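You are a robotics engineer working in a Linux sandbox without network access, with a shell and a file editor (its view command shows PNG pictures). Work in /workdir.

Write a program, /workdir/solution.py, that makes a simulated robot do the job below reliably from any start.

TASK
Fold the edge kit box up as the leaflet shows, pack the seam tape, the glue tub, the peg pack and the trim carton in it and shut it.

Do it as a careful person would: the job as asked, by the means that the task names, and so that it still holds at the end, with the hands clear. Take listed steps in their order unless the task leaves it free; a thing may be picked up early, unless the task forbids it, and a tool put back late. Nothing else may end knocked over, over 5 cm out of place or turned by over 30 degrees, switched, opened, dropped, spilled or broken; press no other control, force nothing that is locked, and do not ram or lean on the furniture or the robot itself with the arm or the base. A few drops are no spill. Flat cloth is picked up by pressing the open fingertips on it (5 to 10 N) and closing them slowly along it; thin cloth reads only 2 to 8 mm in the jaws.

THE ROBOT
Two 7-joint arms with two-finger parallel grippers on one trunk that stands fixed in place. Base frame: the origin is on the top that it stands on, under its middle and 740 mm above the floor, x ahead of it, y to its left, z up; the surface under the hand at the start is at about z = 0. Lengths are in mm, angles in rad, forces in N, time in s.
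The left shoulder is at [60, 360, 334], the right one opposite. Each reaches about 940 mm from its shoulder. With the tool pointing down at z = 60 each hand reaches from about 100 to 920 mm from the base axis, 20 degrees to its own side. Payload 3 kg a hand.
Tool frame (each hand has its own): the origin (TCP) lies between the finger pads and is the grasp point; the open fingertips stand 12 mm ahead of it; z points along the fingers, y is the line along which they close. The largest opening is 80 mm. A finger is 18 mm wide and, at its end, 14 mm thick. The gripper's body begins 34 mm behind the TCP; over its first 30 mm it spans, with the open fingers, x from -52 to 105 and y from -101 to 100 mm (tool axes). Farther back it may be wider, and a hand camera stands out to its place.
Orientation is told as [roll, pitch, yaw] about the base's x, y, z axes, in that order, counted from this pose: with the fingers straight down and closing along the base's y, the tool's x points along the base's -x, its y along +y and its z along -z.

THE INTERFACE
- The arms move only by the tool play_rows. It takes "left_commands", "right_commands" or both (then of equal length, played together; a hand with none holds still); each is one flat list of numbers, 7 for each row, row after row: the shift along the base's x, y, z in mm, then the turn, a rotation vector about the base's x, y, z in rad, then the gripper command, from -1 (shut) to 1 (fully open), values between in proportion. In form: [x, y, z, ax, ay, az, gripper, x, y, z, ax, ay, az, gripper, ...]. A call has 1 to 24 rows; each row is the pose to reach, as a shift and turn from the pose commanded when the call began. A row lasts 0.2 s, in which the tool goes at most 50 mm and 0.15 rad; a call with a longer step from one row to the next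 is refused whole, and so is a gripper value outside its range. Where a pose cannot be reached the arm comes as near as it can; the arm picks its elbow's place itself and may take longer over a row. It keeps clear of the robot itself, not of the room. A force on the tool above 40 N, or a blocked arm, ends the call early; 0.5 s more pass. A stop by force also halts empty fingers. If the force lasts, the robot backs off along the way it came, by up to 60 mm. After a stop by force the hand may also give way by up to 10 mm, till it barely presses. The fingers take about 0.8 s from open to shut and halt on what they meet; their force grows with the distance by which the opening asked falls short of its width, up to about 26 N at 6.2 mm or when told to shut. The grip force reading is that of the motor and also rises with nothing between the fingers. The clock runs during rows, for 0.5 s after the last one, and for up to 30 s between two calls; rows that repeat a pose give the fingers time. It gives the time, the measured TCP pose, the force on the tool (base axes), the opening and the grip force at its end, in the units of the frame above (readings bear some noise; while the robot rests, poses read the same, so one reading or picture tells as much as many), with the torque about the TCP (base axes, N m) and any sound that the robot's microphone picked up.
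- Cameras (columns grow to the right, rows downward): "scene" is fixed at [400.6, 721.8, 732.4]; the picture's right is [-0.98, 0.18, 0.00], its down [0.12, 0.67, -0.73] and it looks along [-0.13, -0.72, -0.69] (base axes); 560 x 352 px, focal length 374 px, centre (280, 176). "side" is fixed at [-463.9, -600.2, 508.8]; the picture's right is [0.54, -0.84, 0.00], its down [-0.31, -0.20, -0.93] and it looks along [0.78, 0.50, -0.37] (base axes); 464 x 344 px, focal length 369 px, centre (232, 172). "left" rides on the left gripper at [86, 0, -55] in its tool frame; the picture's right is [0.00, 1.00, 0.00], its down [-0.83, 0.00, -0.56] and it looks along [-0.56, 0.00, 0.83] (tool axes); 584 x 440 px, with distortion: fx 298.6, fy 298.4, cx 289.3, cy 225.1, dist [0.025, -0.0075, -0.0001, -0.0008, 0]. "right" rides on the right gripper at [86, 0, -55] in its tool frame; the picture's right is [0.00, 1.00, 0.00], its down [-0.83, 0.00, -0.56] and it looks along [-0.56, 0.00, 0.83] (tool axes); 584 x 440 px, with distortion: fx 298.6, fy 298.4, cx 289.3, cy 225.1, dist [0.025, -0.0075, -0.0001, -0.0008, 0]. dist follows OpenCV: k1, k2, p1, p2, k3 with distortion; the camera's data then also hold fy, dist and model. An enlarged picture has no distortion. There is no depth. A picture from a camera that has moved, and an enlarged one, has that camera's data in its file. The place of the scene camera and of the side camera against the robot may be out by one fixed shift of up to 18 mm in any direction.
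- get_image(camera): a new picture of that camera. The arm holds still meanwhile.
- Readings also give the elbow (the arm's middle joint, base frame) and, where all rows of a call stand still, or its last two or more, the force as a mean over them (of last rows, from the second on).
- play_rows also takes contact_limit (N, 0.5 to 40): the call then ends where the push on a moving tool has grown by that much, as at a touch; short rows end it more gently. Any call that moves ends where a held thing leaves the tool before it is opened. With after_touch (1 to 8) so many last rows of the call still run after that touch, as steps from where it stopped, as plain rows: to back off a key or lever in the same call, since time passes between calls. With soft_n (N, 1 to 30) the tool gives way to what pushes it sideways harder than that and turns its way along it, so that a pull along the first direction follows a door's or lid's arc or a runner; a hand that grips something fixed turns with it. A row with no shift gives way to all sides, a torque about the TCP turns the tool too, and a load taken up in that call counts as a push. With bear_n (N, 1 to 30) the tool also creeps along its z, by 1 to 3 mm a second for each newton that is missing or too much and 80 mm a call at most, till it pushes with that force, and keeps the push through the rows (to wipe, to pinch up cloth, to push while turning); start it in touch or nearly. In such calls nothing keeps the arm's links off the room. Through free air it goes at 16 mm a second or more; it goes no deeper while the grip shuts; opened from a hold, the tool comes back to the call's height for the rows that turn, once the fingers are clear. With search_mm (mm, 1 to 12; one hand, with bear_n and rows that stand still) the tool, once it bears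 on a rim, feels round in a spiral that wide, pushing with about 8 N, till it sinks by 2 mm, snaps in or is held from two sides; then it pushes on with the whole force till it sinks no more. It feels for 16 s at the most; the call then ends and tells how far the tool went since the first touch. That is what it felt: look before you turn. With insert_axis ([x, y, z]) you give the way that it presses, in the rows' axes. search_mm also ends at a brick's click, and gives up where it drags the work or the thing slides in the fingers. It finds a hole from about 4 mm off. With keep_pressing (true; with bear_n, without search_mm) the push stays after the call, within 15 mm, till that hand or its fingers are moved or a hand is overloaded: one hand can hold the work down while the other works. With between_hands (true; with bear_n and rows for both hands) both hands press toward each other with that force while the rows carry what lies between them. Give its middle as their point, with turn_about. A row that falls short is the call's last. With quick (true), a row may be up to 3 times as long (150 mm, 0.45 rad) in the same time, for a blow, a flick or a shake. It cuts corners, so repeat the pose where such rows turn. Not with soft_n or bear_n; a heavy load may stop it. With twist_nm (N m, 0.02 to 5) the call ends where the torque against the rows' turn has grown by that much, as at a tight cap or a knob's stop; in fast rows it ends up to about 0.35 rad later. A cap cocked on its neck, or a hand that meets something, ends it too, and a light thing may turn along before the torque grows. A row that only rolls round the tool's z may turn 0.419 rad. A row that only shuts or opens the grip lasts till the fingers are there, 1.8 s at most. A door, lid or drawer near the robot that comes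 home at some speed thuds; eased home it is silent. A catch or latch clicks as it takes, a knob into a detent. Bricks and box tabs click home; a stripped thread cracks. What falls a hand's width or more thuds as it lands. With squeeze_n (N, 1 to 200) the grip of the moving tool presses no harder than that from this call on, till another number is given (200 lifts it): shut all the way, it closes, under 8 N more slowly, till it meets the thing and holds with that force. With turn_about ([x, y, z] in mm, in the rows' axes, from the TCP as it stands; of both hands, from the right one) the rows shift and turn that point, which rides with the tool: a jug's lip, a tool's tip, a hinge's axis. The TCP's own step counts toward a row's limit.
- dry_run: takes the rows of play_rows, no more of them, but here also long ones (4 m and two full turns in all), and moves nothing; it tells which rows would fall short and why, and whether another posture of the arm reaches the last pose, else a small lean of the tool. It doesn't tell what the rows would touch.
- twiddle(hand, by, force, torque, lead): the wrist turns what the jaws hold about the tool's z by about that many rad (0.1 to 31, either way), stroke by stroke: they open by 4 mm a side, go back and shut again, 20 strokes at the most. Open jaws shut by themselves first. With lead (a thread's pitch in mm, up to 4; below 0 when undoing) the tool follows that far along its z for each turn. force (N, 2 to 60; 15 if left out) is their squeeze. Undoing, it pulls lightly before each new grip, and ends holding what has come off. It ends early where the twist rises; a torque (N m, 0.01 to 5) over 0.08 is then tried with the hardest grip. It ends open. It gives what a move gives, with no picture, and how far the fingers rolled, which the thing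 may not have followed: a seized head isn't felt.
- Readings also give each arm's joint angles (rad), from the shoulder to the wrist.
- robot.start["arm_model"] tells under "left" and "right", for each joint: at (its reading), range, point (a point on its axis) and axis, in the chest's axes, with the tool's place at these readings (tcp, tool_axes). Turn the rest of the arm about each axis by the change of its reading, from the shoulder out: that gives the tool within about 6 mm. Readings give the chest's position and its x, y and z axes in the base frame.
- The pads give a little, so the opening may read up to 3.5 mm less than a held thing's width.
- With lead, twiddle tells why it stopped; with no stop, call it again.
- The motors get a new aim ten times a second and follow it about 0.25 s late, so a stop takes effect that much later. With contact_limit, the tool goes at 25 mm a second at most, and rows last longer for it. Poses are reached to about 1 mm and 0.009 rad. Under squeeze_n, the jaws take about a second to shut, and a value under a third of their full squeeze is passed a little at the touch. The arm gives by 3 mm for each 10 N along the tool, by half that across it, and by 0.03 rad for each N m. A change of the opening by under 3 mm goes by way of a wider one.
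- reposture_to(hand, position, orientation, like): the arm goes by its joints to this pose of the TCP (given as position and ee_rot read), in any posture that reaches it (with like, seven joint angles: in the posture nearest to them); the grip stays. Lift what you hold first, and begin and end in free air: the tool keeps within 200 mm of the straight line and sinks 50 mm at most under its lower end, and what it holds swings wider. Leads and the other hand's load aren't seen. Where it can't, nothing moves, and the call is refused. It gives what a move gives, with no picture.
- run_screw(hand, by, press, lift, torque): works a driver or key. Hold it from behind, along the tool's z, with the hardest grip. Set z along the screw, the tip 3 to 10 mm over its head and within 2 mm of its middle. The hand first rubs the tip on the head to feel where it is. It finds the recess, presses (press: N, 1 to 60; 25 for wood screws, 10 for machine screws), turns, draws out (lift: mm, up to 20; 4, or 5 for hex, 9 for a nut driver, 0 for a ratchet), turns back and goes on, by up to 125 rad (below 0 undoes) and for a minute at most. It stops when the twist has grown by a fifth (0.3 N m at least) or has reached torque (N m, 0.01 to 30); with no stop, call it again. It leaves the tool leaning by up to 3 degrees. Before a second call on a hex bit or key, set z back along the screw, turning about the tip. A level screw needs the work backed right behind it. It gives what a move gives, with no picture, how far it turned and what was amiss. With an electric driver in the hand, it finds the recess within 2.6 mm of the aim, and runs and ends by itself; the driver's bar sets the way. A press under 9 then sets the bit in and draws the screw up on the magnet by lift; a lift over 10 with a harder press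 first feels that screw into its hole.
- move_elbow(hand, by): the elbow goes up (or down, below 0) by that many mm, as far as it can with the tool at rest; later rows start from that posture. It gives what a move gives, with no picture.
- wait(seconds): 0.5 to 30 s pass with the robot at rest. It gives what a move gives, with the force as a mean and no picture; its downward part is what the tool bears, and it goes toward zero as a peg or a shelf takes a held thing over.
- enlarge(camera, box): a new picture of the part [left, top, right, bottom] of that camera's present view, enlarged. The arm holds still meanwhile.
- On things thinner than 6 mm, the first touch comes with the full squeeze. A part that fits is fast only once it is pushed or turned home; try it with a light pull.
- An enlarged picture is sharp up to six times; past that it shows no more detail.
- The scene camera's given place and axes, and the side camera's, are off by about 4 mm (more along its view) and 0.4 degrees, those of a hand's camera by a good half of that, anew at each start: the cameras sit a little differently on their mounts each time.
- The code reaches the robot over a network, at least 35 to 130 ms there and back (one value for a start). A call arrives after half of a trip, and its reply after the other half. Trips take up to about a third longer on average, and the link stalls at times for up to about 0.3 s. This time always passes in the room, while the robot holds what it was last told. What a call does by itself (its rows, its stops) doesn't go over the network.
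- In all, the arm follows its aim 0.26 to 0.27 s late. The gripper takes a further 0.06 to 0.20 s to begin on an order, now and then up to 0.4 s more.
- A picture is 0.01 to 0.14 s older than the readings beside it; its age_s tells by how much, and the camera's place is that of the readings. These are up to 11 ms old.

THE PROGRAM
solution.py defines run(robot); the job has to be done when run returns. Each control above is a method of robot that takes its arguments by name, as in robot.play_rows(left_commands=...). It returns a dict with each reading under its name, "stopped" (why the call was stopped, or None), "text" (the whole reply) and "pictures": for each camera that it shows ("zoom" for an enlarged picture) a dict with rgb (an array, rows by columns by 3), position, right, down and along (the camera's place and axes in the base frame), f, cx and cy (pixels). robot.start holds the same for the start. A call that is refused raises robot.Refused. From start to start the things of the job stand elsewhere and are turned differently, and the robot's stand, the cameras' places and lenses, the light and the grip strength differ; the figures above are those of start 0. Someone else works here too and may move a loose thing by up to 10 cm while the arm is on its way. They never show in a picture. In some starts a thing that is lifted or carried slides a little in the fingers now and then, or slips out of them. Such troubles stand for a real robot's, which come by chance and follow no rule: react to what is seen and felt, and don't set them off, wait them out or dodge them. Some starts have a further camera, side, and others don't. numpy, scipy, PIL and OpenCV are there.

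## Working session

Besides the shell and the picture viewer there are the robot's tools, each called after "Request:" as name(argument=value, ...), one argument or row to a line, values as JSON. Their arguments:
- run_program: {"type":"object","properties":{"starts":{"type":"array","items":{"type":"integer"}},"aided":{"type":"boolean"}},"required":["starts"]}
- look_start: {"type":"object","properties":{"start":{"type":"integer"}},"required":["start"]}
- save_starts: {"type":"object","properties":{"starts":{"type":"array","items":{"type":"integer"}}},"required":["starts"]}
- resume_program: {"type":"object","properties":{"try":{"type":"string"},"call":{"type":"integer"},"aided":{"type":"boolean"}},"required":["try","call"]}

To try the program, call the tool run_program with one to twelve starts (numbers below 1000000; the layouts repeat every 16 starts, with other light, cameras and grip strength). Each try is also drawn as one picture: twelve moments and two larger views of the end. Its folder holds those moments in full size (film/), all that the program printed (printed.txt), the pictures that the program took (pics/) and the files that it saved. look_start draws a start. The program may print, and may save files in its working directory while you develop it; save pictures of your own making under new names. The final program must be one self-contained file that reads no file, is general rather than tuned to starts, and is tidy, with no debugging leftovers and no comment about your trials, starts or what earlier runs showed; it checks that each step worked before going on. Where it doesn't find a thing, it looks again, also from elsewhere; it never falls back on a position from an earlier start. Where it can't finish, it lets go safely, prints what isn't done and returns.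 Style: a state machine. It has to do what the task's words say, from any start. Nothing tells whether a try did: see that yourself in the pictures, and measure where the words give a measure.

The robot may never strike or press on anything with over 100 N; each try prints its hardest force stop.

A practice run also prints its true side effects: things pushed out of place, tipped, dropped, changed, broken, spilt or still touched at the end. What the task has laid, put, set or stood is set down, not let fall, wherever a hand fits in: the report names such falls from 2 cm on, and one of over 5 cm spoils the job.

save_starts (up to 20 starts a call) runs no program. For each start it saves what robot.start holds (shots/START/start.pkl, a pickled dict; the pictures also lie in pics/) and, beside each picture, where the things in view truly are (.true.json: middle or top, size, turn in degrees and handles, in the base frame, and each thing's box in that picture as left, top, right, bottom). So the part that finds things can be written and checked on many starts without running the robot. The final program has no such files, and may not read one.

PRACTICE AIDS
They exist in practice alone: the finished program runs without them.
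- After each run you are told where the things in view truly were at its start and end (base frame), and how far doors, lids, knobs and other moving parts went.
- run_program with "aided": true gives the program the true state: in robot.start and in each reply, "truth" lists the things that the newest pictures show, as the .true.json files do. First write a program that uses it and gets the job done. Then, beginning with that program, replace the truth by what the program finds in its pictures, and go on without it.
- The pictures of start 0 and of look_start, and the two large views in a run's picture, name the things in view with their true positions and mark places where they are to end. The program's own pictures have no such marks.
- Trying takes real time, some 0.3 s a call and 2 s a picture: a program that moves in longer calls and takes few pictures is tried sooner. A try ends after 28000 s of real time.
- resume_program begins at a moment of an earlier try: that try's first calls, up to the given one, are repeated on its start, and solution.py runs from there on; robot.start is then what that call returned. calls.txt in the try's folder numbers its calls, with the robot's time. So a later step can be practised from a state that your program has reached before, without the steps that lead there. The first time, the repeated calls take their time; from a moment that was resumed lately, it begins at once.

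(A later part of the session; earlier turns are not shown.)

```bash
cd /workdir; cat src/20_vision.py src/30_motion.py
```

```text
# ---------------------------------------------------------------- vision

TABLE_BALANCE = np.array([0.74, 1.0, 1.13], np.float32)   # red, green and blue of the table in neutral light
TABLE_COLOUR = (202, 10, 0.17)                            # hue, its spread and the least saturation
CARD_COLOUR = (38, 16, 0.24)


def sample(image, uv, outside=0.0):
    """Bilinear look-up at the pixel places uv, an array of rows by columns by 2."""
    uv = (uv - 0.5).astype(np.float32)
    return cv2.remap(image, uv[..., 0], uv[..., 1], cv2.INTER_LINEAR, borderValue=(outside,) * 3)


class View:
    """A hand camera's picture. `seat` is that camera's mounting error: a shift in mm, then a turn in degrees."""

    def __init__(self, picture, seat):
        self.seat = seat
        self.origin = np.array(picture['position'], float)
        self.axes = Rotation.from_matrix([picture[k] for k in ('right', 'down', 'along')]).as_matrix()
        self.focal = np.array([picture['f'], picture.get('fy', picture['f'])])
        self.centre = np.array([picture['cx'], picture['cy']])
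        self.dist = picture.get('dist', np.zeros(5))
        rgb = cv2.GaussianBlur(picture['rgb'].astype(np.float32), (0, 0), 0.7)
        self.hsv = cv2.cvtColor(rgb / 255, cv2.COLOR_RGB2HSV)
        bluish = rgb[self.coloured(203, 35, 0.08) > 0] + 1
        if len(bluish) > 10000:
            rgb *= TABLE_BALANCE / np.median(bluish / bluish[:, 1:2], 0)
            self.hsv = cv2.cvtColor(rgb / 255, cv2.COLOR_RGB2HSV)
        self.warmth = rgb[..., 0] - rgb[..., 2]
        self.tint = self.warmth / (rgb.sum(2) + 30)
        self.table, self.card = self.coloured(*TABLE_COLOUR), self.coloured(*CARD_COLOUR)

    def coloured(self, hue, spread, saturation):
        near = np.abs(wrap(self.hsv[..., 0] - hue)) < spread
        return (near & (self.hsv[..., 1] > saturation) & (self.hsv[..., 2] > 0.07)).astype(np.float32)

    def evidence(self, item):
        """1 where the picture has the item's colour, -1 where it has that of something else, otherwise 0."""
        own = self.coloured(*item.colour)
        others = [self.table] + [self.coloured(*other.colour) for other in ITEMS if other != item]
        if abs(item.colour[0] - CARD_COLOUR[0]) > CARD_COLOUR[1]:
            others.append(self.card)
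        return np.where(own > 0, own, -np.max(others, 0))

    def project(self, points):
        q = ((points - self.origin) @ self.axes.T - self.seat[:3]) @ turn(self.seat[3:], 1.0)
        x, y = (np.clip(q[..., k] / np.maximum(q[..., 2], 1.0), -1.6, 1.6) for k in (0, 1))
        k1, k2, p1, p2, k3 = self.dist
        r2 = x * x + y * y
        gain = 1 + r2 * (k1 + r2 * (k2 + r2 * k3))
        bent = (x * gain + 2 * p1 * x * y + p2 * (r2 + 2 * x * x), y * gain + p1 * (r2 + 2 * y * y) + 2 * p2 * x * y)
        return np.stack(bent, -1) * self.focal + self.centre

    def silhouette(self, bodies, zoom=1):
        """The mask of convex bodies, each given by its corners."""
        mask = np.zeros(np.multiply(self.table.shape, zoom), np.uint8)
        pixels = np.int32((self.project(np.vstack(bodies)) * zoom - 0.5) * 16)
        for corners in np.split(pixels, np.cumsum([len(body) for body in bodies])[:-1]):
            cv2.fillConvexPoly(mask, cv2.convexHull(corners), 1, shift=4)
        return mask

    def edges(self, box, folds, reach):
        """Seek the card's edge against the table within `reach` pixels of the box's expected outline.

        Gives the rim samples at which it is found, the normals there and the places found, and all rim samples
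        at which it should show.
        """
        points, ways = rims(box, folds)
        uv = self.project(points)
        along = self.project(points + ways) - uv
        normal = along[:, ::-1] * (1, -1) / (np.linalg.norm(along, axis=1, keepdims=True) + 1e-9)
        mask = self.silhouette(plates(box, folds), zoom=4)
        steps = np.array([-4, -2, -0.5, 0.5, 2, 4])
        covered = sample(mask, 4 * (uv[:, None] + steps[:, None] * normal[:, None]), 1) > 0
        ahead = ~covered[:, 3:].any(1) & covered[:, :3].all(1)
        behind = ~covered[:, :3].any(1) & covered[:, 3:].all(1)
        normal[behind] *= -1
        index = np.flatnonzero(ahead | behind)
        if not len(index):
            return index, normal[index], uv[index], index
        uv, normal = uv[index], normal[index]
        steps = np.arange(-reach - 3, reach + 3.1, 0.5)
        line = uv[:, None] + steps[:, None] * normal[:, None]
        warmth, tint = sample(self.warmth, line), sample(self.tint, line)
        table, card = sample(self.table, line), sample(self.card, line)
        drop = (warmth[:, 4:-8] - warmth[:, 8:-4]) * (card[:, :-12] > 0.5) * (tint[:, 12:] < -0.02)
        best, row = drop.argmax(1), np.arange(len(index))
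        window = warmth[row[:, None], best[:, None] + np.arange(2, 11)]
        share = (window - window[:, -1:]) / np.maximum(window[:, :1] - window[:, -1:], 1e-3)
        offset = steps[best + 2] + 0.5 * np.clip(share, 0, 1).sum(1) - 0.25
        found = drop[row, best] > 8
        in_sight = (table + card)[:, [2 * reach, 2 * reach + 12]].min(1) > 0.5
        return index[found], normal[found], (uv + offset[:, None] * normal)[found], index[found | in_sight]


class Grid:
    """A level grid onto which pictures are laid, and in which outlines are sought."""

    def __init__(self, low, high, cell):
        self.low, self.cell = np.array(low, float), cell
        self.shape = tuple(np.round((high - self.low) / cell).astype(int) + 1)

    def places(self, height=0.0):
        return np.dstack([np.stack(np.indices(self.shape), -1) * self.cell + self.low, np.full(self.shape, height)])

    def layers(self, views, pick, height=0.0):
        places = self.places(height)
        return np.array([sample(pick(view), view.project(places)) for view in views])

    def at(self, layer, point):
        return layer[tuple(np.clip(np.round((point[:2] - self.low) / self.cell), 0, np.subtract(self.shape, 1)).astype(int))]

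    def draw(self, *outlines):
        mask = np.zeros(self.shape, np.uint8)
        for outline in outlines:
            cells = (np.asarray(outline)[:, :2] - self.low) / self.cell
            cv2.fillConvexPoly(mask, cv2.convexHull(np.int32(np.round(cells[:, ::-1] * 16))), 1, shift=4)
        return mask

    def grow(self, mask, margin):
        return np.uint8(cv2.distanceTransform(1 - mask, cv2.DIST_L2, 5) * self.cell <= margin)

    def match(self, evidence, outlines, yaws, band, hole=0.0, flank=(0.0, 0.0)):
        """The score and place at which the outlines cover the most evidence and the band round them the least.

        A round hole in the middle and the strip that a shift by `flank` sweeps count for neither.
        """
        outlines = [np.asarray(outline)[:, :2] for outline in outlines]
        half = np.linalg.norm(np.vstack(outlines), axis=1).max() + band + np.linalg.norm(flank)
        half = np.full(2, math.ceil(half / self.cell) * self.cell)
        stamp, best = Grid(-half, half, self.cell), (-np.inf, None)
        for yaw in yaws:
            turned = [outline @ turn_z(yaw)[:2, :2].T for outline in outlines]
            top = stamp.draw(*turned) & (np.linalg.norm(stamp.places(), axis=2) >= hole / 2)
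            whole = stamp.draw(*(np.vstack([outline, outline + flank]) for outline in turned))
            ring = stamp.grow(whole, band) - whole
            score = cv2.filter2D(evidence, -1, np.float32(top / top.sum() - ring / ring.sum()),
                                 borderType=cv2.BORDER_CONSTANT)
            if score.max() > best[0]:
                peak = np.unravel_index(score.argmax(), score.shape)
                best = (float(score.max()), Frame(*(self.low + np.multiply(peak, self.cell)), yaw))
        return best


TABLE = Grid((-120, -860), (720, 660), 4.0)
Fit = namedtuple('Fit', 'box folds matched share')


def search_item(views, item):
    """How well the item shows anywhere on the table, and its rough place."""
    layers = TABLE.layers(views, lambda view: view.evidence(item), item.height)
    evidence = layers.sum(0) / (np.abs(layers).sum(0) + 0.3)
    return TABLE.match(evidence, [item.outline()], [0] if item.round else range(-90, 90, 10), 12, item.hole)


def fit_item(view, item, near, foot=0.0, reach=45.0):
    """How well the item shows about the given place, standing at the height `foot`, and its exact place."""
    grid = Grid(near.o[:2] - reach - 55, near.o[:2] + reach + 55, 1.0)
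    evidence = grid.layers([view], lambda view: view.evidence(item), foot + item.height)[0]
    evidence += 0.3 * (1 - np.abs(evidence))
    flank = (view.origin - near.o)[:2] * item.height / (view.origin[2] - foot)
    score, place = grid.match(evidence, [item.outline()], [0] if item.round else range(-90, 90, 6), 6, item.hole, flank)
    if not item.round:
        score, place = grid.match(evidence, [item.outline()], place.yaw + np.arange(-4, 5), 6, item.hole, flank)
    return score, place


def bare_table(views, box, folds):
    """The mask of the table that is seen bare or lies under the box."""
    seen = np.uint8(TABLE.layers(views, lambda view: view.table).max(0) > 0.5)
    return seen | TABLE.grow(TABLE.draw(*plates(box, folds)), 12)


def search_leaflet(bare):
    """The place of the leaflet, a tall tent that stands on the table and faces the robot."""
    return TABLE.match(1 - 2 * np.float32(bare), [LEAFLET], range(-24, 25, 3), 30)[1]


def search_box(views, folds):
    """The rough place at which the box's footprint best covers the card that is seen."""
    evidence = np.clip(TABLE.layers(views, lambda view: view.card - 2 * view.table).sum(0), -1, 1)
    return TABLE.match(evidence, plates(BASE, folds), range(-90, 91, 5), 24)[1]


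def align_box(views, box, folds, free=()):
    """Move the box and its free folds, in ever smaller steps, till it covers the most card: cover, place, folds."""
    evidence = [view.card - view.table for view in views]

    def cover(x):
        bodies = plates(Frame(*x[:3]), {**folds, **dict(zip(free, x[3:]))})
        return sum(cv2.sumElems(layer * view.silhouette(bodies))[0] for view, layer in zip(views, evidence))

    x = np.array([*box.o[:2], box.yaw] + [folds.get(name, 0.0) for name in free])
    best = cover(x)
    for size in (12, 12, 6, 6, 3):
        for step in np.diag([size, size, size / 3] + [size / 2] * len(free)):
            for signed in (step, -step):
                for _ in range(5):
                    score = cover(x + signed)
                    if score < best + 10:
                        break
                    x, best = x + signed, score
    return best, Frame(*x[:3]), {**folds, **dict(zip(free, x[3:]))}


def fit_box(views, box, folds, free=(), seats=(), reaches=(10, 6, 4, 3, 3)):
    """Fit the box's place, the free fold angles and the given camera seats to the card's outline."""
    def unpack(x):
        for k, seat in enumerate(seats):
            seat[:] = x[3 + len(free) + 6 * k:][:6]
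        return Frame(*x[:3]), {**folds, **dict(zip(free, x[3:]))}

    def misses(x, seen):
        points = rims(*unpack(x))[0]
        return np.concatenate([((view.project(points[index]) - uv) * normal).sum(1)
                               for view, (index, normal, uv, _) in zip(views, seen)])

    prior = np.array([*box.o[:2], box.yaw] + [folds.get(name, 0.0) for name in free] + [0.0] * 6 * len(seats))
    spread = np.array([30, 30, 10] + [3] * len(free) + [1.5, 1.5, 3, 0.15, 0.15, 0.15] * len(seats))
    x = prior.copy()
    for reach in reaches:
        seen = [view.edges(*unpack(x), reach) for view in views]
        miss = misses(x, seen)
        slope = np.stack([(misses(x + step, seen) - miss) / 0.05 for step in 0.05 * np.eye(len(x))], 1)
        change = np.zeros(len(x))
        for scale in np.geomspace(reach, reach / 4, 5):
            weighted = slope.T / (1 + ((miss + slope @ change) / scale) ** 2)
            change = -np.linalg.solve(weighted @ slope + np.diag(spread ** -2.0),
                                      weighted @ miss + (x - prior) / spread ** 2)
        x += change
    matched = int((np.abs(misses(x, seen)) < 1.5).sum())
    return Fit(*unpack(x), matched, matched / max(1, sum(len(s[3]) for s in seen)))


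# ---------------------------------------------------------------- motion

SHOULDER = {'left': np.array([60.0, 360.0]), 'right': np.array([60.0, -360.0])}
HOME = {'left': Pose(np.array([310.0, 170.0, 260.0]), BASE.tool(-90), 80),
        'right': Pose(np.array([310.0, -170.0, 260.0]), BASE.tool(90), 80)}
ROWS_PER_CALL = 24
FULL_SQUEEZE = 200


def wrist_yaw(hand, pose):
    """The tool's yaw, counted within the range that the wrist can turn through at that place."""
    x, y = pose.p[:2] - SHOULDER[hand]
    return wrap(yaw_of(pose.R), math.degrees(math.atan2(y, x)) + (45 if hand == 'right' else -45))


def route(hand, start, goal):
    """The way from one pose to another on which the wrist turns round its free side."""
    yaws = [wrist_yaw(hand, pose) for pose in (start, goal)]
    if abs(yaws[0] - yaws[1]) < 135:
        return [goal]
    return [Pose((start.p + goal.p) / 2, BASE.tool(sum(yaws) / 2)), goal]


class Arms:
    """Plays paths of poses and keeps track of the pose that each hand was last told to take."""

    def __init__(self, robot):
        self.robot, self.reply = robot, robot.start
        self.aim = {hand: self.pose(hand) for hand in HANDS}

    def call(self, control, **arguments):
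        try:
            return getattr(self.robot, control)(**arguments)
        except self.robot.Refused as refusal:
            raise Trouble(f'{control} was refused: {refusal}') from None

    def pose(self, hand):
        R = Rotation.from_euler('xyz', self.reply[hand + '_ee_rot']).as_matrix() @ TOOL_DOWN
        return Pose(np.array(self.reply[hand + '_position'], float), R, self.width(hand))

    def tip(self, hand):
        pose = self.pose(hand)
        return pose.p + TIP * pose.R[:, 2]

    def width(self, hand):
        return self.reply[hand + '_grip_width']

    def force(self, hand):
        return np.array(self.reply.get(hand + '_mean force', self.reply[hand + '_force']), float)

    def sync(self, hand):
        self.aim[hand] = self.pose(hand)._replace(opening=self.aim[hand].opening)

    def keys(self, hand, path):
        """The present aim and the path, with the opening filled in where a pose leaves it as it is."""
        keys = [self.aim[hand]]
        for pose in path:
            keys.append(pose if pose.opening is not None else pose._replace(opening=keys[-1].opening))
        return keys

    def rows(self, hand, path, step, spin):
        """Poses along the path, at most `step` mm and `spin` degrees apart, and closer at both ends."""
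        keys = self.keys(hand, path)
        legs = [(b.p - a.p, rotvec(b.R @ a.R.T)) for a, b in zip(keys, keys[1:])]
        spans = [max(np.linalg.norm(shift) / step, math.degrees(np.linalg.norm(twist)) / spin) for shift, twist in legs]
        spans = [span if span > 1e-6 else 1.0 for span in spans]
        ends, slowest = np.cumsum(spans), min(1.0, 5 / step)
        rows, done, pace = [], 0.0, 0.0
        while done < ends[-1] - 1e-6:
            pace = min(1.0, pace + max(slowest, 0.34), max(slowest, 0.4 * (ends[-1] - done)))
            done = min(ends[-1], done + pace)
            k = int(np.searchsorted(ends, done - 1e-9))
            part = 1 - (ends[k] - done) / spans[k]
            R = Rotation.from_rotvec(part * legs[k][1]).as_matrix() @ keys[k].R
            rows.append(Pose(keys[k].p + part * legs[k][0], R, keys[k + 1].opening))
        return rows

    def commands(self, hand, rows):
        aim = self.aim[hand]
        return [float(value) for row in rows
                for value in (*(row.p - aim.p), *rotvec(row.R @ aim.R.T), np.clip(row.opening / 40 - 1, -1, 1))]

    def play(self, paths, step=35.0, spin=7.5, **options):
        """Follow a path with one hand or both. Tells whether a touch ended the move; other stops are trouble."""
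        paths = {hand: self.rows(hand, path, step, spin) for hand, path in paths.items()}
        done, length = 0, max(map(len, paths.values()))
        while done < length:
            numbers = range(done, min(length, done + ROWS_PER_CALL))
            batch = {hand: [rows[min(k, len(rows) - 1)] for k in numbers] for hand, rows in paths.items()}
            self.reply = self.call('play_rows', **options,
                                   **{hand + '_commands': self.commands(hand, rows) for hand, rows in batch.items()})
            stop, short = self.reply['stopped'], 'out of reach' in self.reply['text']
            for hand, rows in batch.items():
                self.aim[hand] = rows[-1]
                astray = np.linalg.norm(self.pose(hand).p - rows[-1].p) > 2.5 > np.linalg.norm(self.force(hand))
                if stop or short or astray or 'bear_n' in options:
                    self.sync(hand)
            if stop and 'as much as was asked' in stop:
                return True
            if short or (stop and 'left the tool' not in stop):
                raise Trouble(stop or 'a pose is out of reach')
            row = re.search(r'row (\d+)', stop or '')
            done += int(row.group(1)) if row else len(numbers)
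        return False

    def move(self, hand, *path, **options):
        return self.play({hand: path}, **options)

    def shift(self, hand, by, **options):
        return self.move(hand, moved(self.aim[hand], by), **options)

    def stay(self, hand, rows, opening=None, **options):
        self.move(hand, *[raised(self.aim[hand], 0, opening)] * rows, step=1, **options)

    def settle(self, hand, pose, step):
        """Go to a pose in free air and take out what the arm misses it by."""
        self.move(hand, pose, step=step)
        for _ in range(2):
            if np.linalg.norm(self.pose(hand).p - pose.p) > 0.25:
                self.sync(hand)
                self.move(hand, pose, step=2)

    def bear(self, hand, force, rows, **options):
        self.stay(hand, rows, bear_n=force, insert_axis=DOWN.tolist(), **options)

    def wait(self, seconds):
        self.reply = self.call('wait', seconds=seconds)

    def reaches(self, hand, path):
        reply = self.call('dry_run', **{hand + '_commands': self.commands(hand, self.keys(hand, path)[1:])})
        return f'{hand} hand would fall short' not in reply

    def rise(self, height, hands=HANDS):
        """Straight up, till the TCP is at least that high."""
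        for hand in hands:
            self.sync(hand)
        paths = {hand: [raised(self.aim[hand], height - self.aim[hand].p[2])]
                 for hand in hands if self.aim[hand].p[2] < height - 1}
        if paths:
            self.play(paths, step=20)

    def travel(self, **goals):
        self.play({hand: route(hand, self.aim[hand], goal) for hand, goal in goals.items()})

    def home(self):
        """Both hands high over the work, with the elbows in their plain posture."""
        self.rise(120)
        self.travel(**HOME)
        for hand, side in zip(HANDS, (-1, 1)):
            joints = self.reply[hand + '_joint angles']
            if abs(joints[2]) > 0.05 or abs(joints[4]) > 0.08:
                x, y = HOME[hand].p[:2] - SHOULDER[hand]
                bearing = side * math.atan2(y, x)
                self.reply = self.call('reposture_to', hand=hand, position=HOME[hand].p.tolist(),
                                       orientation=[0.0, 0.0, side * math.pi / 2],
                                       like=[bearing, -0.3, 0.0, 2.6, 0.0, 0.8, bearing - math.pi / 2])
            self.sync(hand)
```

```bash
cd /workdir; cat src/40_bench.py src/50_folding.py
```

```text
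# ---------------------------------------------------------------- what the cameras have shown

TRAY = {name: 90.0 for name in ('left side', 'right side', 'left front ear', 'right front ear',
                                'front wall', 'wall top', 'inner wall')}


def camera_over(x, y, z):
    """The pose in which the hand's camera looks straight down from that place."""
    return BASE.put((x, y, z), BASE.tool(0, CAMERA_TILT, 0), 80, CAMERA)


class Bench:
    """Looks at the table and keeps what is known of the box, the items and their surroundings."""

    def __init__(self, arms):
        self.arms = arms
        self.seats = {hand: np.zeros(6) for hand in HANDS}
        self.box, self.folds, self.hoped, self.locked = None, {}, {}, set()
        self.places, self.bare, self.leaflet, self.wall = {}, None, None, None
        self.tours = 0

    def view(self, hand):
        return View(self.arms.call('get_image', camera=hand)['pictures'][hand], self.seats[hand])

    def views(self):
        return [self.view(hand) for hand in HANDS]

    def tour(self):
        """Pictures of the whole table, taken from other places each time."""
        dx, dy = ((0, 0), (30, -110), (-20, 60))[self.tours % 3]
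        self.tours += 1
        self.arms.rise(320)
        stations = ((BASE.put((400, 150 + dy, 318), TOOL_DOWN, 80), BASE.put((400, -280 + dy, 318), TOOL_DOWN, 80)),
                    (camera_over(260 + dx, 20 + dy, 450), camera_over(260 + dx, -330 + 2 * dy, 450)),
                    (camera_over(260 + dx, 310, 420), camera_over(260 + dx, -30, 420)))
        views = []
        for left, right in stations:
            self.arms.travel(left=left, right=right)
            views += self.views()
        self.arms.home()
        return views + self.views()

    def survey(self):
        """Find the flat blank, by which the cameras are set right, and all that stands round it."""
        views = self.tour()
        fit = fit_box(views, *align_box(views, search_box(views, {}), {})[1:], seats=list(self.seats.values()))
        if fit.matched < 500 or fit.share < 0.8:
            raise Trouble('the flat box is not found')
        self.box, self.bare = fit.box, bare_table(views, fit.box, {})
        self.leaflet = search_leaflet(self.bare)
        self.wall = TABLE.places()[self.bare.sum(1) > 40, 0, 0].max()
        self.find_items(views, ITEMS)
        spots = TABLE.draw(*(footprint(item, place) for item, place in self.places.items()))
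        self.bare |= TABLE.grow(spots, 25)

    def find_items(self, views, items):
        for item in items:
            score, place = search_item(views, item)
            if score < 0.6:
                raise Trouble(f'the {item.name} is not found')
            self.places[item] = place

    def find_box(self, views):
        """Find the box again, with its folds as they were or as the last step should have left them."""
        before = {**dict.fromkeys(self.hoped, 0.0), **self.folds}
        guesses = [{**before, **self.hoped}] + [before] * bool(self.hoped)
        free = [name for name in before if name not in self.locked and not name.endswith('ear')]
        for start in (lambda folds: self.box, lambda folds: search_box(views, folds)):
            _, box, folds = max((align_box(views, start(folds), folds, free) for folds in guesses), key=lambda a: a[0])
            fit = fit_box(views, box, folds, free)
            if fit.matched > 50 and fit.share > 0.7:
                self.box, self.folds, self.hoped = fit.box, fit.folds, {}
                return True
        return False

    def look(self):
        """Take the hands out of the way and see where and how the box stands."""
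        self.arms.home()
        if not (self.find_box(self.views()) or self.find_box(self.tour())):
            raise Trouble('the box is not found')

    def glance(self):
        """See where the box stands without moving the hands."""
        if not self.find_box(self.views()):
            raise Trouble('the box is not where it was')

    def angle(self, name):
        return self.folds.get(name, 0.0)

    def expect(self, name, low, high):
        if not low <= self.angle(name) <= high:
            raise Trouble(f'the {name} stands at {self.angle(name):.0f} degrees')

    def clears(self, pose):
        """Whether a hand in that pose keeps off the leaflet and the wall behind the table."""
        points = pose.p + HAND_POINTS @ pose.R.T
        x, y, z = self.leaflet.local(points).T
        in_tent = (np.abs(y) < 225) & (np.abs(x) < 96 * (1 - z / 265) + 15)
        return not in_tent.any() and points[:, 0].max() < self.wall - 8


# ---------------------------------------------------------------- folding

# The places of the box at which both hands reach what a step needs.
SIDES_AT = Frame(275, -48, 0)
EAR_AT = Frame(275, -52, 12)
FRONT_AT = Frame(295, -20, 27)
BACK_AT = Frame(285, -195, -6)
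WING_AT = Frame(330, -100, 33)
PACK_AT = Frame(320, -66, -12)

SPRING_BACK = 0.58   # a crease comes to rest at this share of the angle that it was held at
SIDE = {'left': -1, 'right': 1}
OTHER = {'left': 'right', 'right': 'left'}
FAR_EDGE = (-FINGER_HALF, 0.0, TIP)   # the fingertips' edge that faces away from the camera


class Rake:
    """Two open fingers side by side that lift a flat panel by its edge and fold it.

    In its frame the hinge runs along y and x points to the panel's edge. Finger 1 leads, on the side `lead`.
    """

    def __init__(self, frame, length, opening, lead, yaw=180):
        self.frame, self.length, self.opening, self.lead = frame, length, opening, lead
        self.upright = turn_z(yaw) @ TOOL_DOWN
        self.half = opening / 2 + FINGER_THICK

    def corner(self, finger):
        return self.upright.T @ (-FINGER_HALF, finger * self.lead * self.half, -TIP)

    def pose(self, finger, p, yaw=0.0, roll=0.0, lean=0.0):
        R = turn_z(yaw * self.lead) @ turn((1, 0, 0), roll * self.lead) @ turn((0, 1, 0), lean) @ self.upright
        return self.frame.put(p, self.frame.Q @ R, self.opening, self.corner(finger))

    def where(self, finger, pose):
        return self.frame.local(pose.p + pose.R @ self.corner(finger))

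    def against(self, angle, offset, most_lean):
        """The pose that holds the panel at that angle; the hinge lies `offset` farther out than was seen."""
        lean = np.interp(angle, (60, 138), (0, most_lean))
        overlap = np.interp(angle, (45, 85), (5, 10))
        edge = self.length * heading(angle) + CARD / 2 * heading(angle - 90)
        x, z = edge - overlap * heading(max(angle, 90 + lean) if angle > 90 + lean else 90 - lean)
        return self.pose(0, (x + offset, 0, z + CARD / 2), lean=lean)


def lid_point(wall, lid, along, flap=0.0, out=0.0):
    """y and z of a point on the outside of the lid, or of the flap if it lies `out` from the flap's hinge."""
    last = wall + lid + (flap if out else 0)
    return ((81.5, CARD / 2) + 49 * heading(wall) + along * heading(wall + lid) + out * heading(last)
            + CARD / 2 * heading(last - 90))


def from_behind(box, x, place, lean, opening):
    """The left hand behind the lid with its fingers side by side and their front edge at that y and z."""
    return box.put((x, *place), box.tool(-90, lean, 90), opening, FAR_EDGE)


class Folder:
    """The steps that fold and shut the box."""

    def __init__(self, arms, bench):
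        self.arms, self.bench = arms, bench

    # -- holding and carrying

    def hold_down(self, hand, x, y, R):
        box = self.bench.box
        self.arms.move(hand, box.put((x, y, 30), R, 0), box.put((x, y, 15), R))
        if not self.arms.move(hand, box.put((x, y, -5), R), contact_limit=3, step=2):
            raise Trouble('the holding hand finds nothing to press on')
        self.arms.bear(hand, 25, 4, keep_pressing=True)

    def side_grip(self, box, hand, side, lean, height=24.0, opening=0.0):
        y = -45 if hand == 'right' else 25
        return box.put((86.5 * SIDE[side], y, height), box.tool(90 * SIDE[hand], lean, -90 * SIDE[hand]), opening)

    def check_pinch(self, hand, what):
        if not 0.8 < self.arms.width(hand) < 5:
            raise Trouble(f'the {what} is not between the fingers')

    def hold_side(self, hand, side, lean, goal=None):
        """Pinch a side wall and carry the box by it to the goal, if there is one."""
        box, slant = self.bench.box, 25 * cos(self.bench.angle(side + ' side'))
        grip = self.side_grip(box, hand, side, lean)
        astride = moved(grip, box.Q[:, 0] * SIDE[side] * slant, 36)
        self.arms.travel(**{hand: raised(astride, 60)})
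        self.arms.move(hand, astride, step=15)
        self.arms.move(hand, *[grip] * 5, squeeze_n=FULL_SQUEEZE)
        self.check_pinch(hand, side + ' side')
        if goal:
            self.arms.move(hand, self.side_grip(goal, hand, side, lean, 24.5), step=11, spin=2.3)
            self.check_pinch(hand, side + ' side')
            self.bench.box = goal

    def let_go(self, hand):
        self.arms.stay(hand, 3, 32)

    def carry_blank(self, goal):
        """Carry the flat blank with a fingertip's edge in each of its two slots."""
        def grip(box, height, opening=None):
            return box.put((0, -75.2, height), box.tool(90, 35, 90), opening, FAR_EDGE)

        arms, box = self.arms, self.bench.box
        arms.travel(right=grip(box, 110, 80))
        self.bench.glance()
        box = self.bench.box
        arms.settle('right', grip(box, 8), step=25)
        arms.move('right', grip(box, -3), contact_limit=3, step=1)
        arms.bear('right', 4, 3)
        arms.stay('right', 4, 0, squeeze_n=15)
        if not 52 < arms.width('right') < 62:
            raise Trouble('the fingers missed the slots')
        slots = box.point((0, -75.2, 0)) * (0, 2 / 3, 0) + goal.point((0, -75.2, 0)) * (1, 1 / 3, 0)
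        straightened = Frame(*slots[:2], goal.yaw).child(0, 75.2)
        arms.move('right', grip(box, 3), step=2)
        arms.move('right', grip(straightened, 3), grip(goal, 3), step=10, spin=2.3)
        arms.move('right', grip(goal, 1), step=2)
        arms.stay('right', 3, 80)
        self.bench.box = goal

    def bring(self, goal):
        """See to it that the box stands at the goal."""
        def is_there():
            box = self.bench.box
            return np.linalg.norm(box.o - goal.o) < 12 and abs(box.yaw - goal.yaw) < 3.5

        if not is_there():
            standing = [side for side in ('right', 'left') if self.bench.angle(side + ' side') > 60]
            if standing:
                self.hold_side('right', standing[0], 18, goal)
                self.let_go('right')
            else:
                self.carry_blank(goal)
            self.bench.look()
            if not is_there():
                raise Trouble('the box did not come along')
        return self.bench.box

    # -- creasing a flat panel

    def lift_edge(self, hand, rake, lifts):
        """Bear against the panel's cut edge and take it up by friction, one finger after the other.

        `lifts` lists the angle, force and pace of each stage. Gives how much farther out the edge lay than was seen.
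        """
        arms, out, length, y = self.arms, rake.frame.Q[:, 0], rake.length, rake.lead * rake.half
        yaw, roll = math.degrees(2.7 / rake.half), math.degrees(2.3 / rake.half) - 0.5
        inward = (-out).tolist()
        arms.move(hand, rake.pose(1, (length + 6, y, 30), yaw), rake.pose(1, (length + 6, y, 7), yaw))
        arms.settle(hand, rake.pose(1, (length + 4, y, 1), yaw, -0.5), step=1.5)
        if not arms.shift(hand, -11 * out, step=0.8, contact_limit=2.5):
            raise Trouble('the finger finds no edge')
        arms.stay(hand, 5, bear_n=8, insert_axis=inward)
        spot = rake.where(1, arms.pose(hand)) + (0, 0, 4.5)
        arms.move(hand, rake.pose(1, spot, yaw, roll), rake.pose(1, spot, 0, roll),
                  step=1, spin=48 / rake.half, bear_n=8, insert_axis=inward)
        spot = rake.where(-1, arms.pose(hand))
        arms.move(hand, rake.pose(-1, spot, -yaw, roll), step=1, spin=54 / rake.half, bear_n=8, insert_axis=inward)
        offset, angle = rake.where(-1, arms.pose(hand))[0] - length, math.degrees(4.5 / length)
        for goal, force, pace in lifts:
            arc = [length * (heading(a) - heading(angle)) for a in np.linspace(angle, goal, 5)[1:]]
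            arms.move(hand, *[moved(arms.aim[hand], x * out - z * DOWN) for x, z in arc],
                      step=pace, bear_n=force, insert_axis=inward)
            angle = goal
            if arms.force(hand) @ out < 1.2:
                raise Trouble('the edge slipped off the finger')
        return offset

    def crease(self, name, hand, rake, holder, top, lean, lifts=((14, 13, 1.2), (35, 13, 1.8))):
        """Fold a panel over to the angle `top` and let it spring back, while the other hand holds the box down."""
        arms, bench = self.arms, self.bench
        x, y, R = holder
        arms.travel(**{OTHER[hand]: bench.box.put((x, y, 85), R, 0), hand: rake.pose(0, (rake.length + 10, 0, 70))})
        self.hold_down(OTHER[hand], x, y, R)
        bench.hoped = {name: SPRING_BACK * top}
        if bench.angle(name) < 10:
            start, offset = 45, self.lift_edge(hand, rake, lifts)
        else:
            start, offset = bench.angle(name), 0.0
            arms.move(hand, rake.against(start, 12, lean), step=10)
        arms.move(hand, *[rake.against(a, offset, lean) for a in np.linspace(start, top, 20)], step=5)
        arms.wait(5.5)
        arms.move(hand, *[rake.against(a, offset, lean) for a in np.linspace(top, 0.44 * top, 6)], step=8)
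        bench.look()

    def fold_side(self, side):
        box, s = self.bring(SIDES_AT), SIDE[side]
        rake = Rake(box.child(86.5 * s, -20, 90 - 90 * s), 49, 80, s, yaw=0)
        holder = (-45 * s, 45, box.tool(0, 10, 120) if s > 0 else box.tool(-180, 15, 50))
        self.crease(side + ' side', 'right', rake, holder, 140, 22, ((14, 11, 1.3), (35, 12, 2)))
        self.bench.expect(side + ' side', 68, 100)

    def fold_flap(self):
        """Left well short of square, the flap will spring against the front wall and keep the lid down."""
        box = self.bring(BACK_AT)
        self.crease('flap', 'left', Rake(box.child(0, 283.4, 90), 40, 80, 1), (3, 165, box.tool(93, 14, -118)), 100, 20)
        self.bench.expect('flap', 40, 75)

    def fold_wing(self, side):
        box, s = self.bring(BACK_AT if side == 'left' else WING_AT), SIDE[side]
        rake = Rake(box.child(81.5 * s, 220, 90 - 90 * s), 40, 44, s)
        holder = (-45 * s, 164, box.tool(45, 10, -125) if s > 0 else box.tool(160, 7, 180))
        self.crease(side + ' wing', 'left', rake, holder, 156, 20 if s > 0 else 14)
        self.bench.expect(side + ' wing', 82, 102)

    # -- the ears

    def turn_ear(self, hand, side, top):
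        """Sweep the ear at that hand's end of the side wall round to the angle `top` and let it spring back."""
        arms, box, sx, sy = self.arms, self.bench.box, SIDE[side], -SIDE[hand]

        def pose(angle, gap=0.0):
            along, normal = np.array([-sx * sin(angle), sy * cos(angle)]), np.array([sx * cos(angle), sy * sin(angle)])
            radius = np.interp(angle, (0, 60, 90), (40, 44, 48)) if angle <= 90 else np.interp(angle, (90, 130), (35.7, 40))
            x, y = (86.5 * sx, 78.5 * sy) + radius * along + (CARD / 2 + gap) * normal
            R = box.tool(-90 * sy, np.interp(angle, (0, 100), (0, 20)), 90 * sy)
            R = turn((0, 1, 0), np.interp(angle, (0, 70), (8, 0)) * (sx < 0)) @ R
            return box.put((x, y, 30), R, 45, (-FINGER_HALF, sx * sy * (22.5 + FINGER_THICK * (angle > 90)), TIP))

        arms.travel(**{hand: raised(pose(0, 17), 55)})
        arms.move(hand, pose(0, 17), step=20)
        self.bench.hoped[f'{side} {"back" if sy > 0 else "front"} ear'] = SPRING_BACK * top
        arms.move(hand, *[pose(a) for a in np.linspace(0, top, 30)], step=6)
        arms.wait(4)
        pressed = np.linalg.norm(arms.force(hand))
        arms.move(hand, *[pose(a) for a in np.linspace(top, 0.44 * top, 8)], step=10)
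        arms.rise(100, [hand])
        if pressed < 1.2:
            raise Trouble(f'the finger missed the {side} ear')

    def fold_front_ear(self, side):
        self.hold_side('left', side, 15, EAR_AT if side == 'right' else FRONT_AT)
        self.bench.glance()
        self.turn_ear('right', side, 140)
        self.let_go('left')
        self.bench.look()
        self.bench.expect(side + ' front ear', 60, 100)

    def fold_back_ears(self):
        self.hold_side('right', 'right', 15, BACK_AT)
        self.bench.glance()
        for side in HANDS:
            self.turn_ear('left', side, 156)
        self.let_go('right')
        self.bench.look()
        for side in HANDS:
            self.bench.expect(side + ' back ear', 60, 100)

    # -- the front wall

    def roll_front(self, box):
        """Raise the front wall over the ears with one finger and roll the inner wall over into the box."""
        def raising(angle):
            turned = np.interp(angle, (45, 90), (0, 1))
            clearance = FINGER_HALF * cos(90 * turned) + FINGER_THICK / 2 * sin(90 * turned)
            y = -81.5 - offset - 104.5 * cos(angle) - CARD / 2 * sin(angle) - clearance
            z = CARD / 2 + 104.5 * sin(angle) - np.interp(angle, (30, 55), (5, 13))
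            return box.put((46, y, z), box.tool(90 + 90 * turned, 10 * turned, -45), 80, (0, -40 - FINGER_THICK / 2, TIP))

        def rolling(angle):
            y, z = (-81.5 - offset, 50.5) + 7 * heading(90 - angle / 2) + 33 * heading(90 - angle) + 1.5 * heading(180 - angle)
            return box.put((46, y, z), box.tool(180, 10, -45), 80, (0, -40 - FINGER_THICK, TIP))

        rake, holder = Rake(box.child(0, -81.5, -90), 105.5, 80, -1), box.tool(-180, 15, 90)
        self.arms.travel(left=box.put((-35, 52, 95), holder, 0), right=rake.pose(0, (113, 0, 70)))
        self.hold_down('left', -35, 52, holder)
        offset = self.lift_edge('right', rake, ((8, 7, 1.5), (19, 6, 2.2), (30, 4.5, 2.5)))
        self.arms.move('right', *[raising(a) for a in range(35, 91, 5)], step=7)
        self.arms.move('right', *[rolling(a) for a in np.linspace(10, 88, 9)], step=4)

    def lock_front(self, box):
        """Straddle both walls, pinch the inner one against the outer and press its tabs home into the slots."""
        def inner_pad(y, z, opening, lean=0.0):
            return box.put((46, y, z), box.tool(180, lean, -60), opening, (0, -opening / 2, TIP))

        arms = self.arms
        arms.move('right', *[inner_pad(-53 + 2 * u, 54 - 6 * u, 80 - 30 * u, 10) for u in np.linspace(0, 1, 7)[1:]],
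                  step=1.5, squeeze_n=FULL_SQUEEZE)
        arms.move('right', inner_pad(-50, 38, 46, 6), step=2.5)
        arms.move('right', inner_pad(-54, 24, 36), step=2.5)
        arms.rise(45, ['left'])
        arms.move('right', inner_pad(-50, 8, 36), step=2.5)
        arms.move('right', inner_pad(-58, 8, 26), step=2.5)
        arms.stay('right', 3, 0)
        for _ in range(10):
            if arms.width('right') > 9.8:
                arms.wait(1.5)
        if not 6 < arms.width('right') < 11:
            raise Trouble('the inner wall does not close up to the front wall')
        y = box.local(arms.tip('right'))[1] + 2
        arms.stay('right', 4, 28)
        arms.rise(85, ['right'])
        arms.move('right', *[box.put((30, y, z), box.tool(180), 0) for z in (75, 75, 75, 62)], step=10)
        arms.move('right', box.put((30, y, 45), box.tool(180)), contact_limit=3, step=2)
        for force in (6, 12, 20, 28):
            arms.bear('right', force, 6)
        if not 50 < arms.tip('right')[2] < 53:
            raise Trouble('the tabs are not in their slots')

    def fold_front(self):
        box = self.bring(FRONT_AT)
        self.bench.hoped = dict(TRAY)
        self.roll_front(box)
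        self.lock_front(box)
        self.bench.folds.update(TRAY)
        self.bench.locked = set(TRAY)
        self.bench.look()

    # -- the back wall and the lid

    def lift_lid(self):
        """Take the lid up off the table by its right wing, so that a finger gets behind it."""
        def grip(wall, lid, tilt, opening=0.0, off=0.0):
            y, z = lid_point(wall, lid, 120) + (33.5 + off) * heading(wall + lid + 90)
            return box.put((81.5, y, z), box.tool(-90, tilt, -90), opening, (0, 0, 0))

        arms, box = self.arms, self.bring(WING_AT)
        self.hold_side('right', 'left', 23)
        arms.travel(left=grip(0, 0, 9, 32, 55))
        arms.move('left', grip(0, 0, 9, 32), step=20)
        arms.stay('left', 5, 0, squeeze_n=14)
        self.check_pinch('left', 'wing')
        self.bench.hoped = {'back wall': 23.0, 'lid': 0.0}
        arms.move('left', *[grip(*stage) for stage in ((1, 6, 11), (4, 14, 14), (14, 20, 19))], step=6)
        arms.move('left', *[grip(*stage) for stage in ((28, 20, 22), (42, 20, 26), (54, 20, 30))], step=8)
        arms.wait(3)
        arms.move('left', *[grip(*stage) for stage in ((44, 16, 25), (32, 12, 18), (24, 8, 14))], step=8)
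        self.let_go('left')
        arms.move('left', grip(24, 8, 14, 32, 60), step=20)
        self.let_go('right')
        self.bench.look()
        self.bench.expect('back wall', 12, 60)

    def raise_lid(self):
        """Push the lid from behind till the back wall stands upright. Gives the way by which the left hand came."""
        def at_rim(wall, lid):
            return from_behind(box, np.interp(wall + lid, (30, 66), (-30, -10)),
                               lid_point(wall, lid, 153) - 16 * heading(70), 20, 60)

        def on_back(wall, lid, along, lean):
            return from_behind(box, -10, lid_point(wall, lid, along), lean, 60)

        box, wall, lid = self.bench.box, self.bench.angle('back wall'), self.bench.angle('lid')
        self.hold_side('right', 'right', 27)
        way = [at_rim(*stage) for stage in ((wall, lid), (31, 7), (40, 15), (48, 18)) if wall + lid <= sum(stage) < 70]
        way += [on_back(*stage) for stage in ((60, 20, 136, 22), (70, 22, 128, 22), (85, 22, 115, 22), (90, 25, 105, 24))
                if sum(stage[:2]) > wall + lid - 15]
        way.insert(0, moved(way[0], 25 * box.Q[:, 1]))
        self.arms.travel(left=moved(way[0], box.Q @ (0, 10, 90)))
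        self.arms.move('left', way[0], step=25)
        self.arms.move('left', *way[1:], step=11)
        return way

    def raise_back_wall(self):
        self.bring(PACK_AT)
        way = self.raise_lid()
        self.bench.hoped = {'back wall': 40.0, 'lid': 10.0}
        self.arms.wait(3)
        self.arms.move('left', *way[-2::-1], step=14)
        self.arms.rise(220, ['left'])
        self.let_go('right')
        self.bench.look()
        self.bench.expect('back wall', 25, 95)

    def shut_lid(self):
        """Swing the lid over, steer its flap in behind the front wall and press the lid down."""
        def at_front(place):
            return box.put((35, *place), box.tool(90, 33, -68), 0, FAR_EDGE)

        def on_flap(lid, flap):
            return at_front(lid_point(90, lid, 153, flap, 24))

        def on_lid(lid):
            return from_behind(box, -15, lid_point(90, lid, 94), 24, 50)

        def at_back(*place):
            return from_behind(box, -10, place, 22, 40)

        def on_top(y, z):
            return box.put((-15, y, z), box.tool(-90, 28, 90), 40)

        arms, bench, box = self.arms, self.bench, self.bring(PACK_AT)
        self.raise_lid()
        arms.move('left', on_lid(37), step=8)
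        self.let_go('right')
        arms.move('right', box.put((86.5, -70, 72), box.tool(90, 28, -90)), at_front((-125, 110)), step=20)
        arms.move('left', on_lid(48), on_lid(58), on_lid(66), step=7)
        bench.folds.update({'back wall': 90.0, 'lid': 65.0})
        bench.glance()
        box, flap = bench.box, bench.angle('flap')
        arms.move('right', moved(on_flap(67, flap + 4), box.Q @ (0, -8, 14)), step=20)
        arms.move('right', on_flap(67, flap + 4), step=4)
        arms.move('left', moved(arms.aim['left'], box.Q @ (0, 10, 20)), at_back(95, 90), at_back(92, 36), step=20)
        arms.move('left', at_back(83.5, 36), step=4)
        bench.hoped = {'back wall': 88.0, 'lid': 92.0, 'flap': 87.0}
        stages = ((69, 68), (70, 80), (70, 92), (70, 105), (74, 104), (77, 101))
        arms.move('right', *[on_flap(*stage) for stage in stages], step=2.5)
        arms.bear('right', 10, 4, keep_pressing=True)
        arms.move('left', at_back(100, 36), at_back(100, 100), on_top(18, 96), step=20)
        arms.move('left', on_top(12, 72), on_top(9, 56), step=3)
        arms.sync('right')
        arms.move('right', *[moved(arms.aim['right'], box.Q @ by) for by in ((0, -3, 6), (0, -50, 40))], step=6)
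        arms.wait(3)
        arms.shift('left', -15 * DOWN, step=2)
        bench.look()
        if bench.angle('back wall') + bench.angle('lid') < 174:
            raise Trouble('the lid does not stay shut')
```

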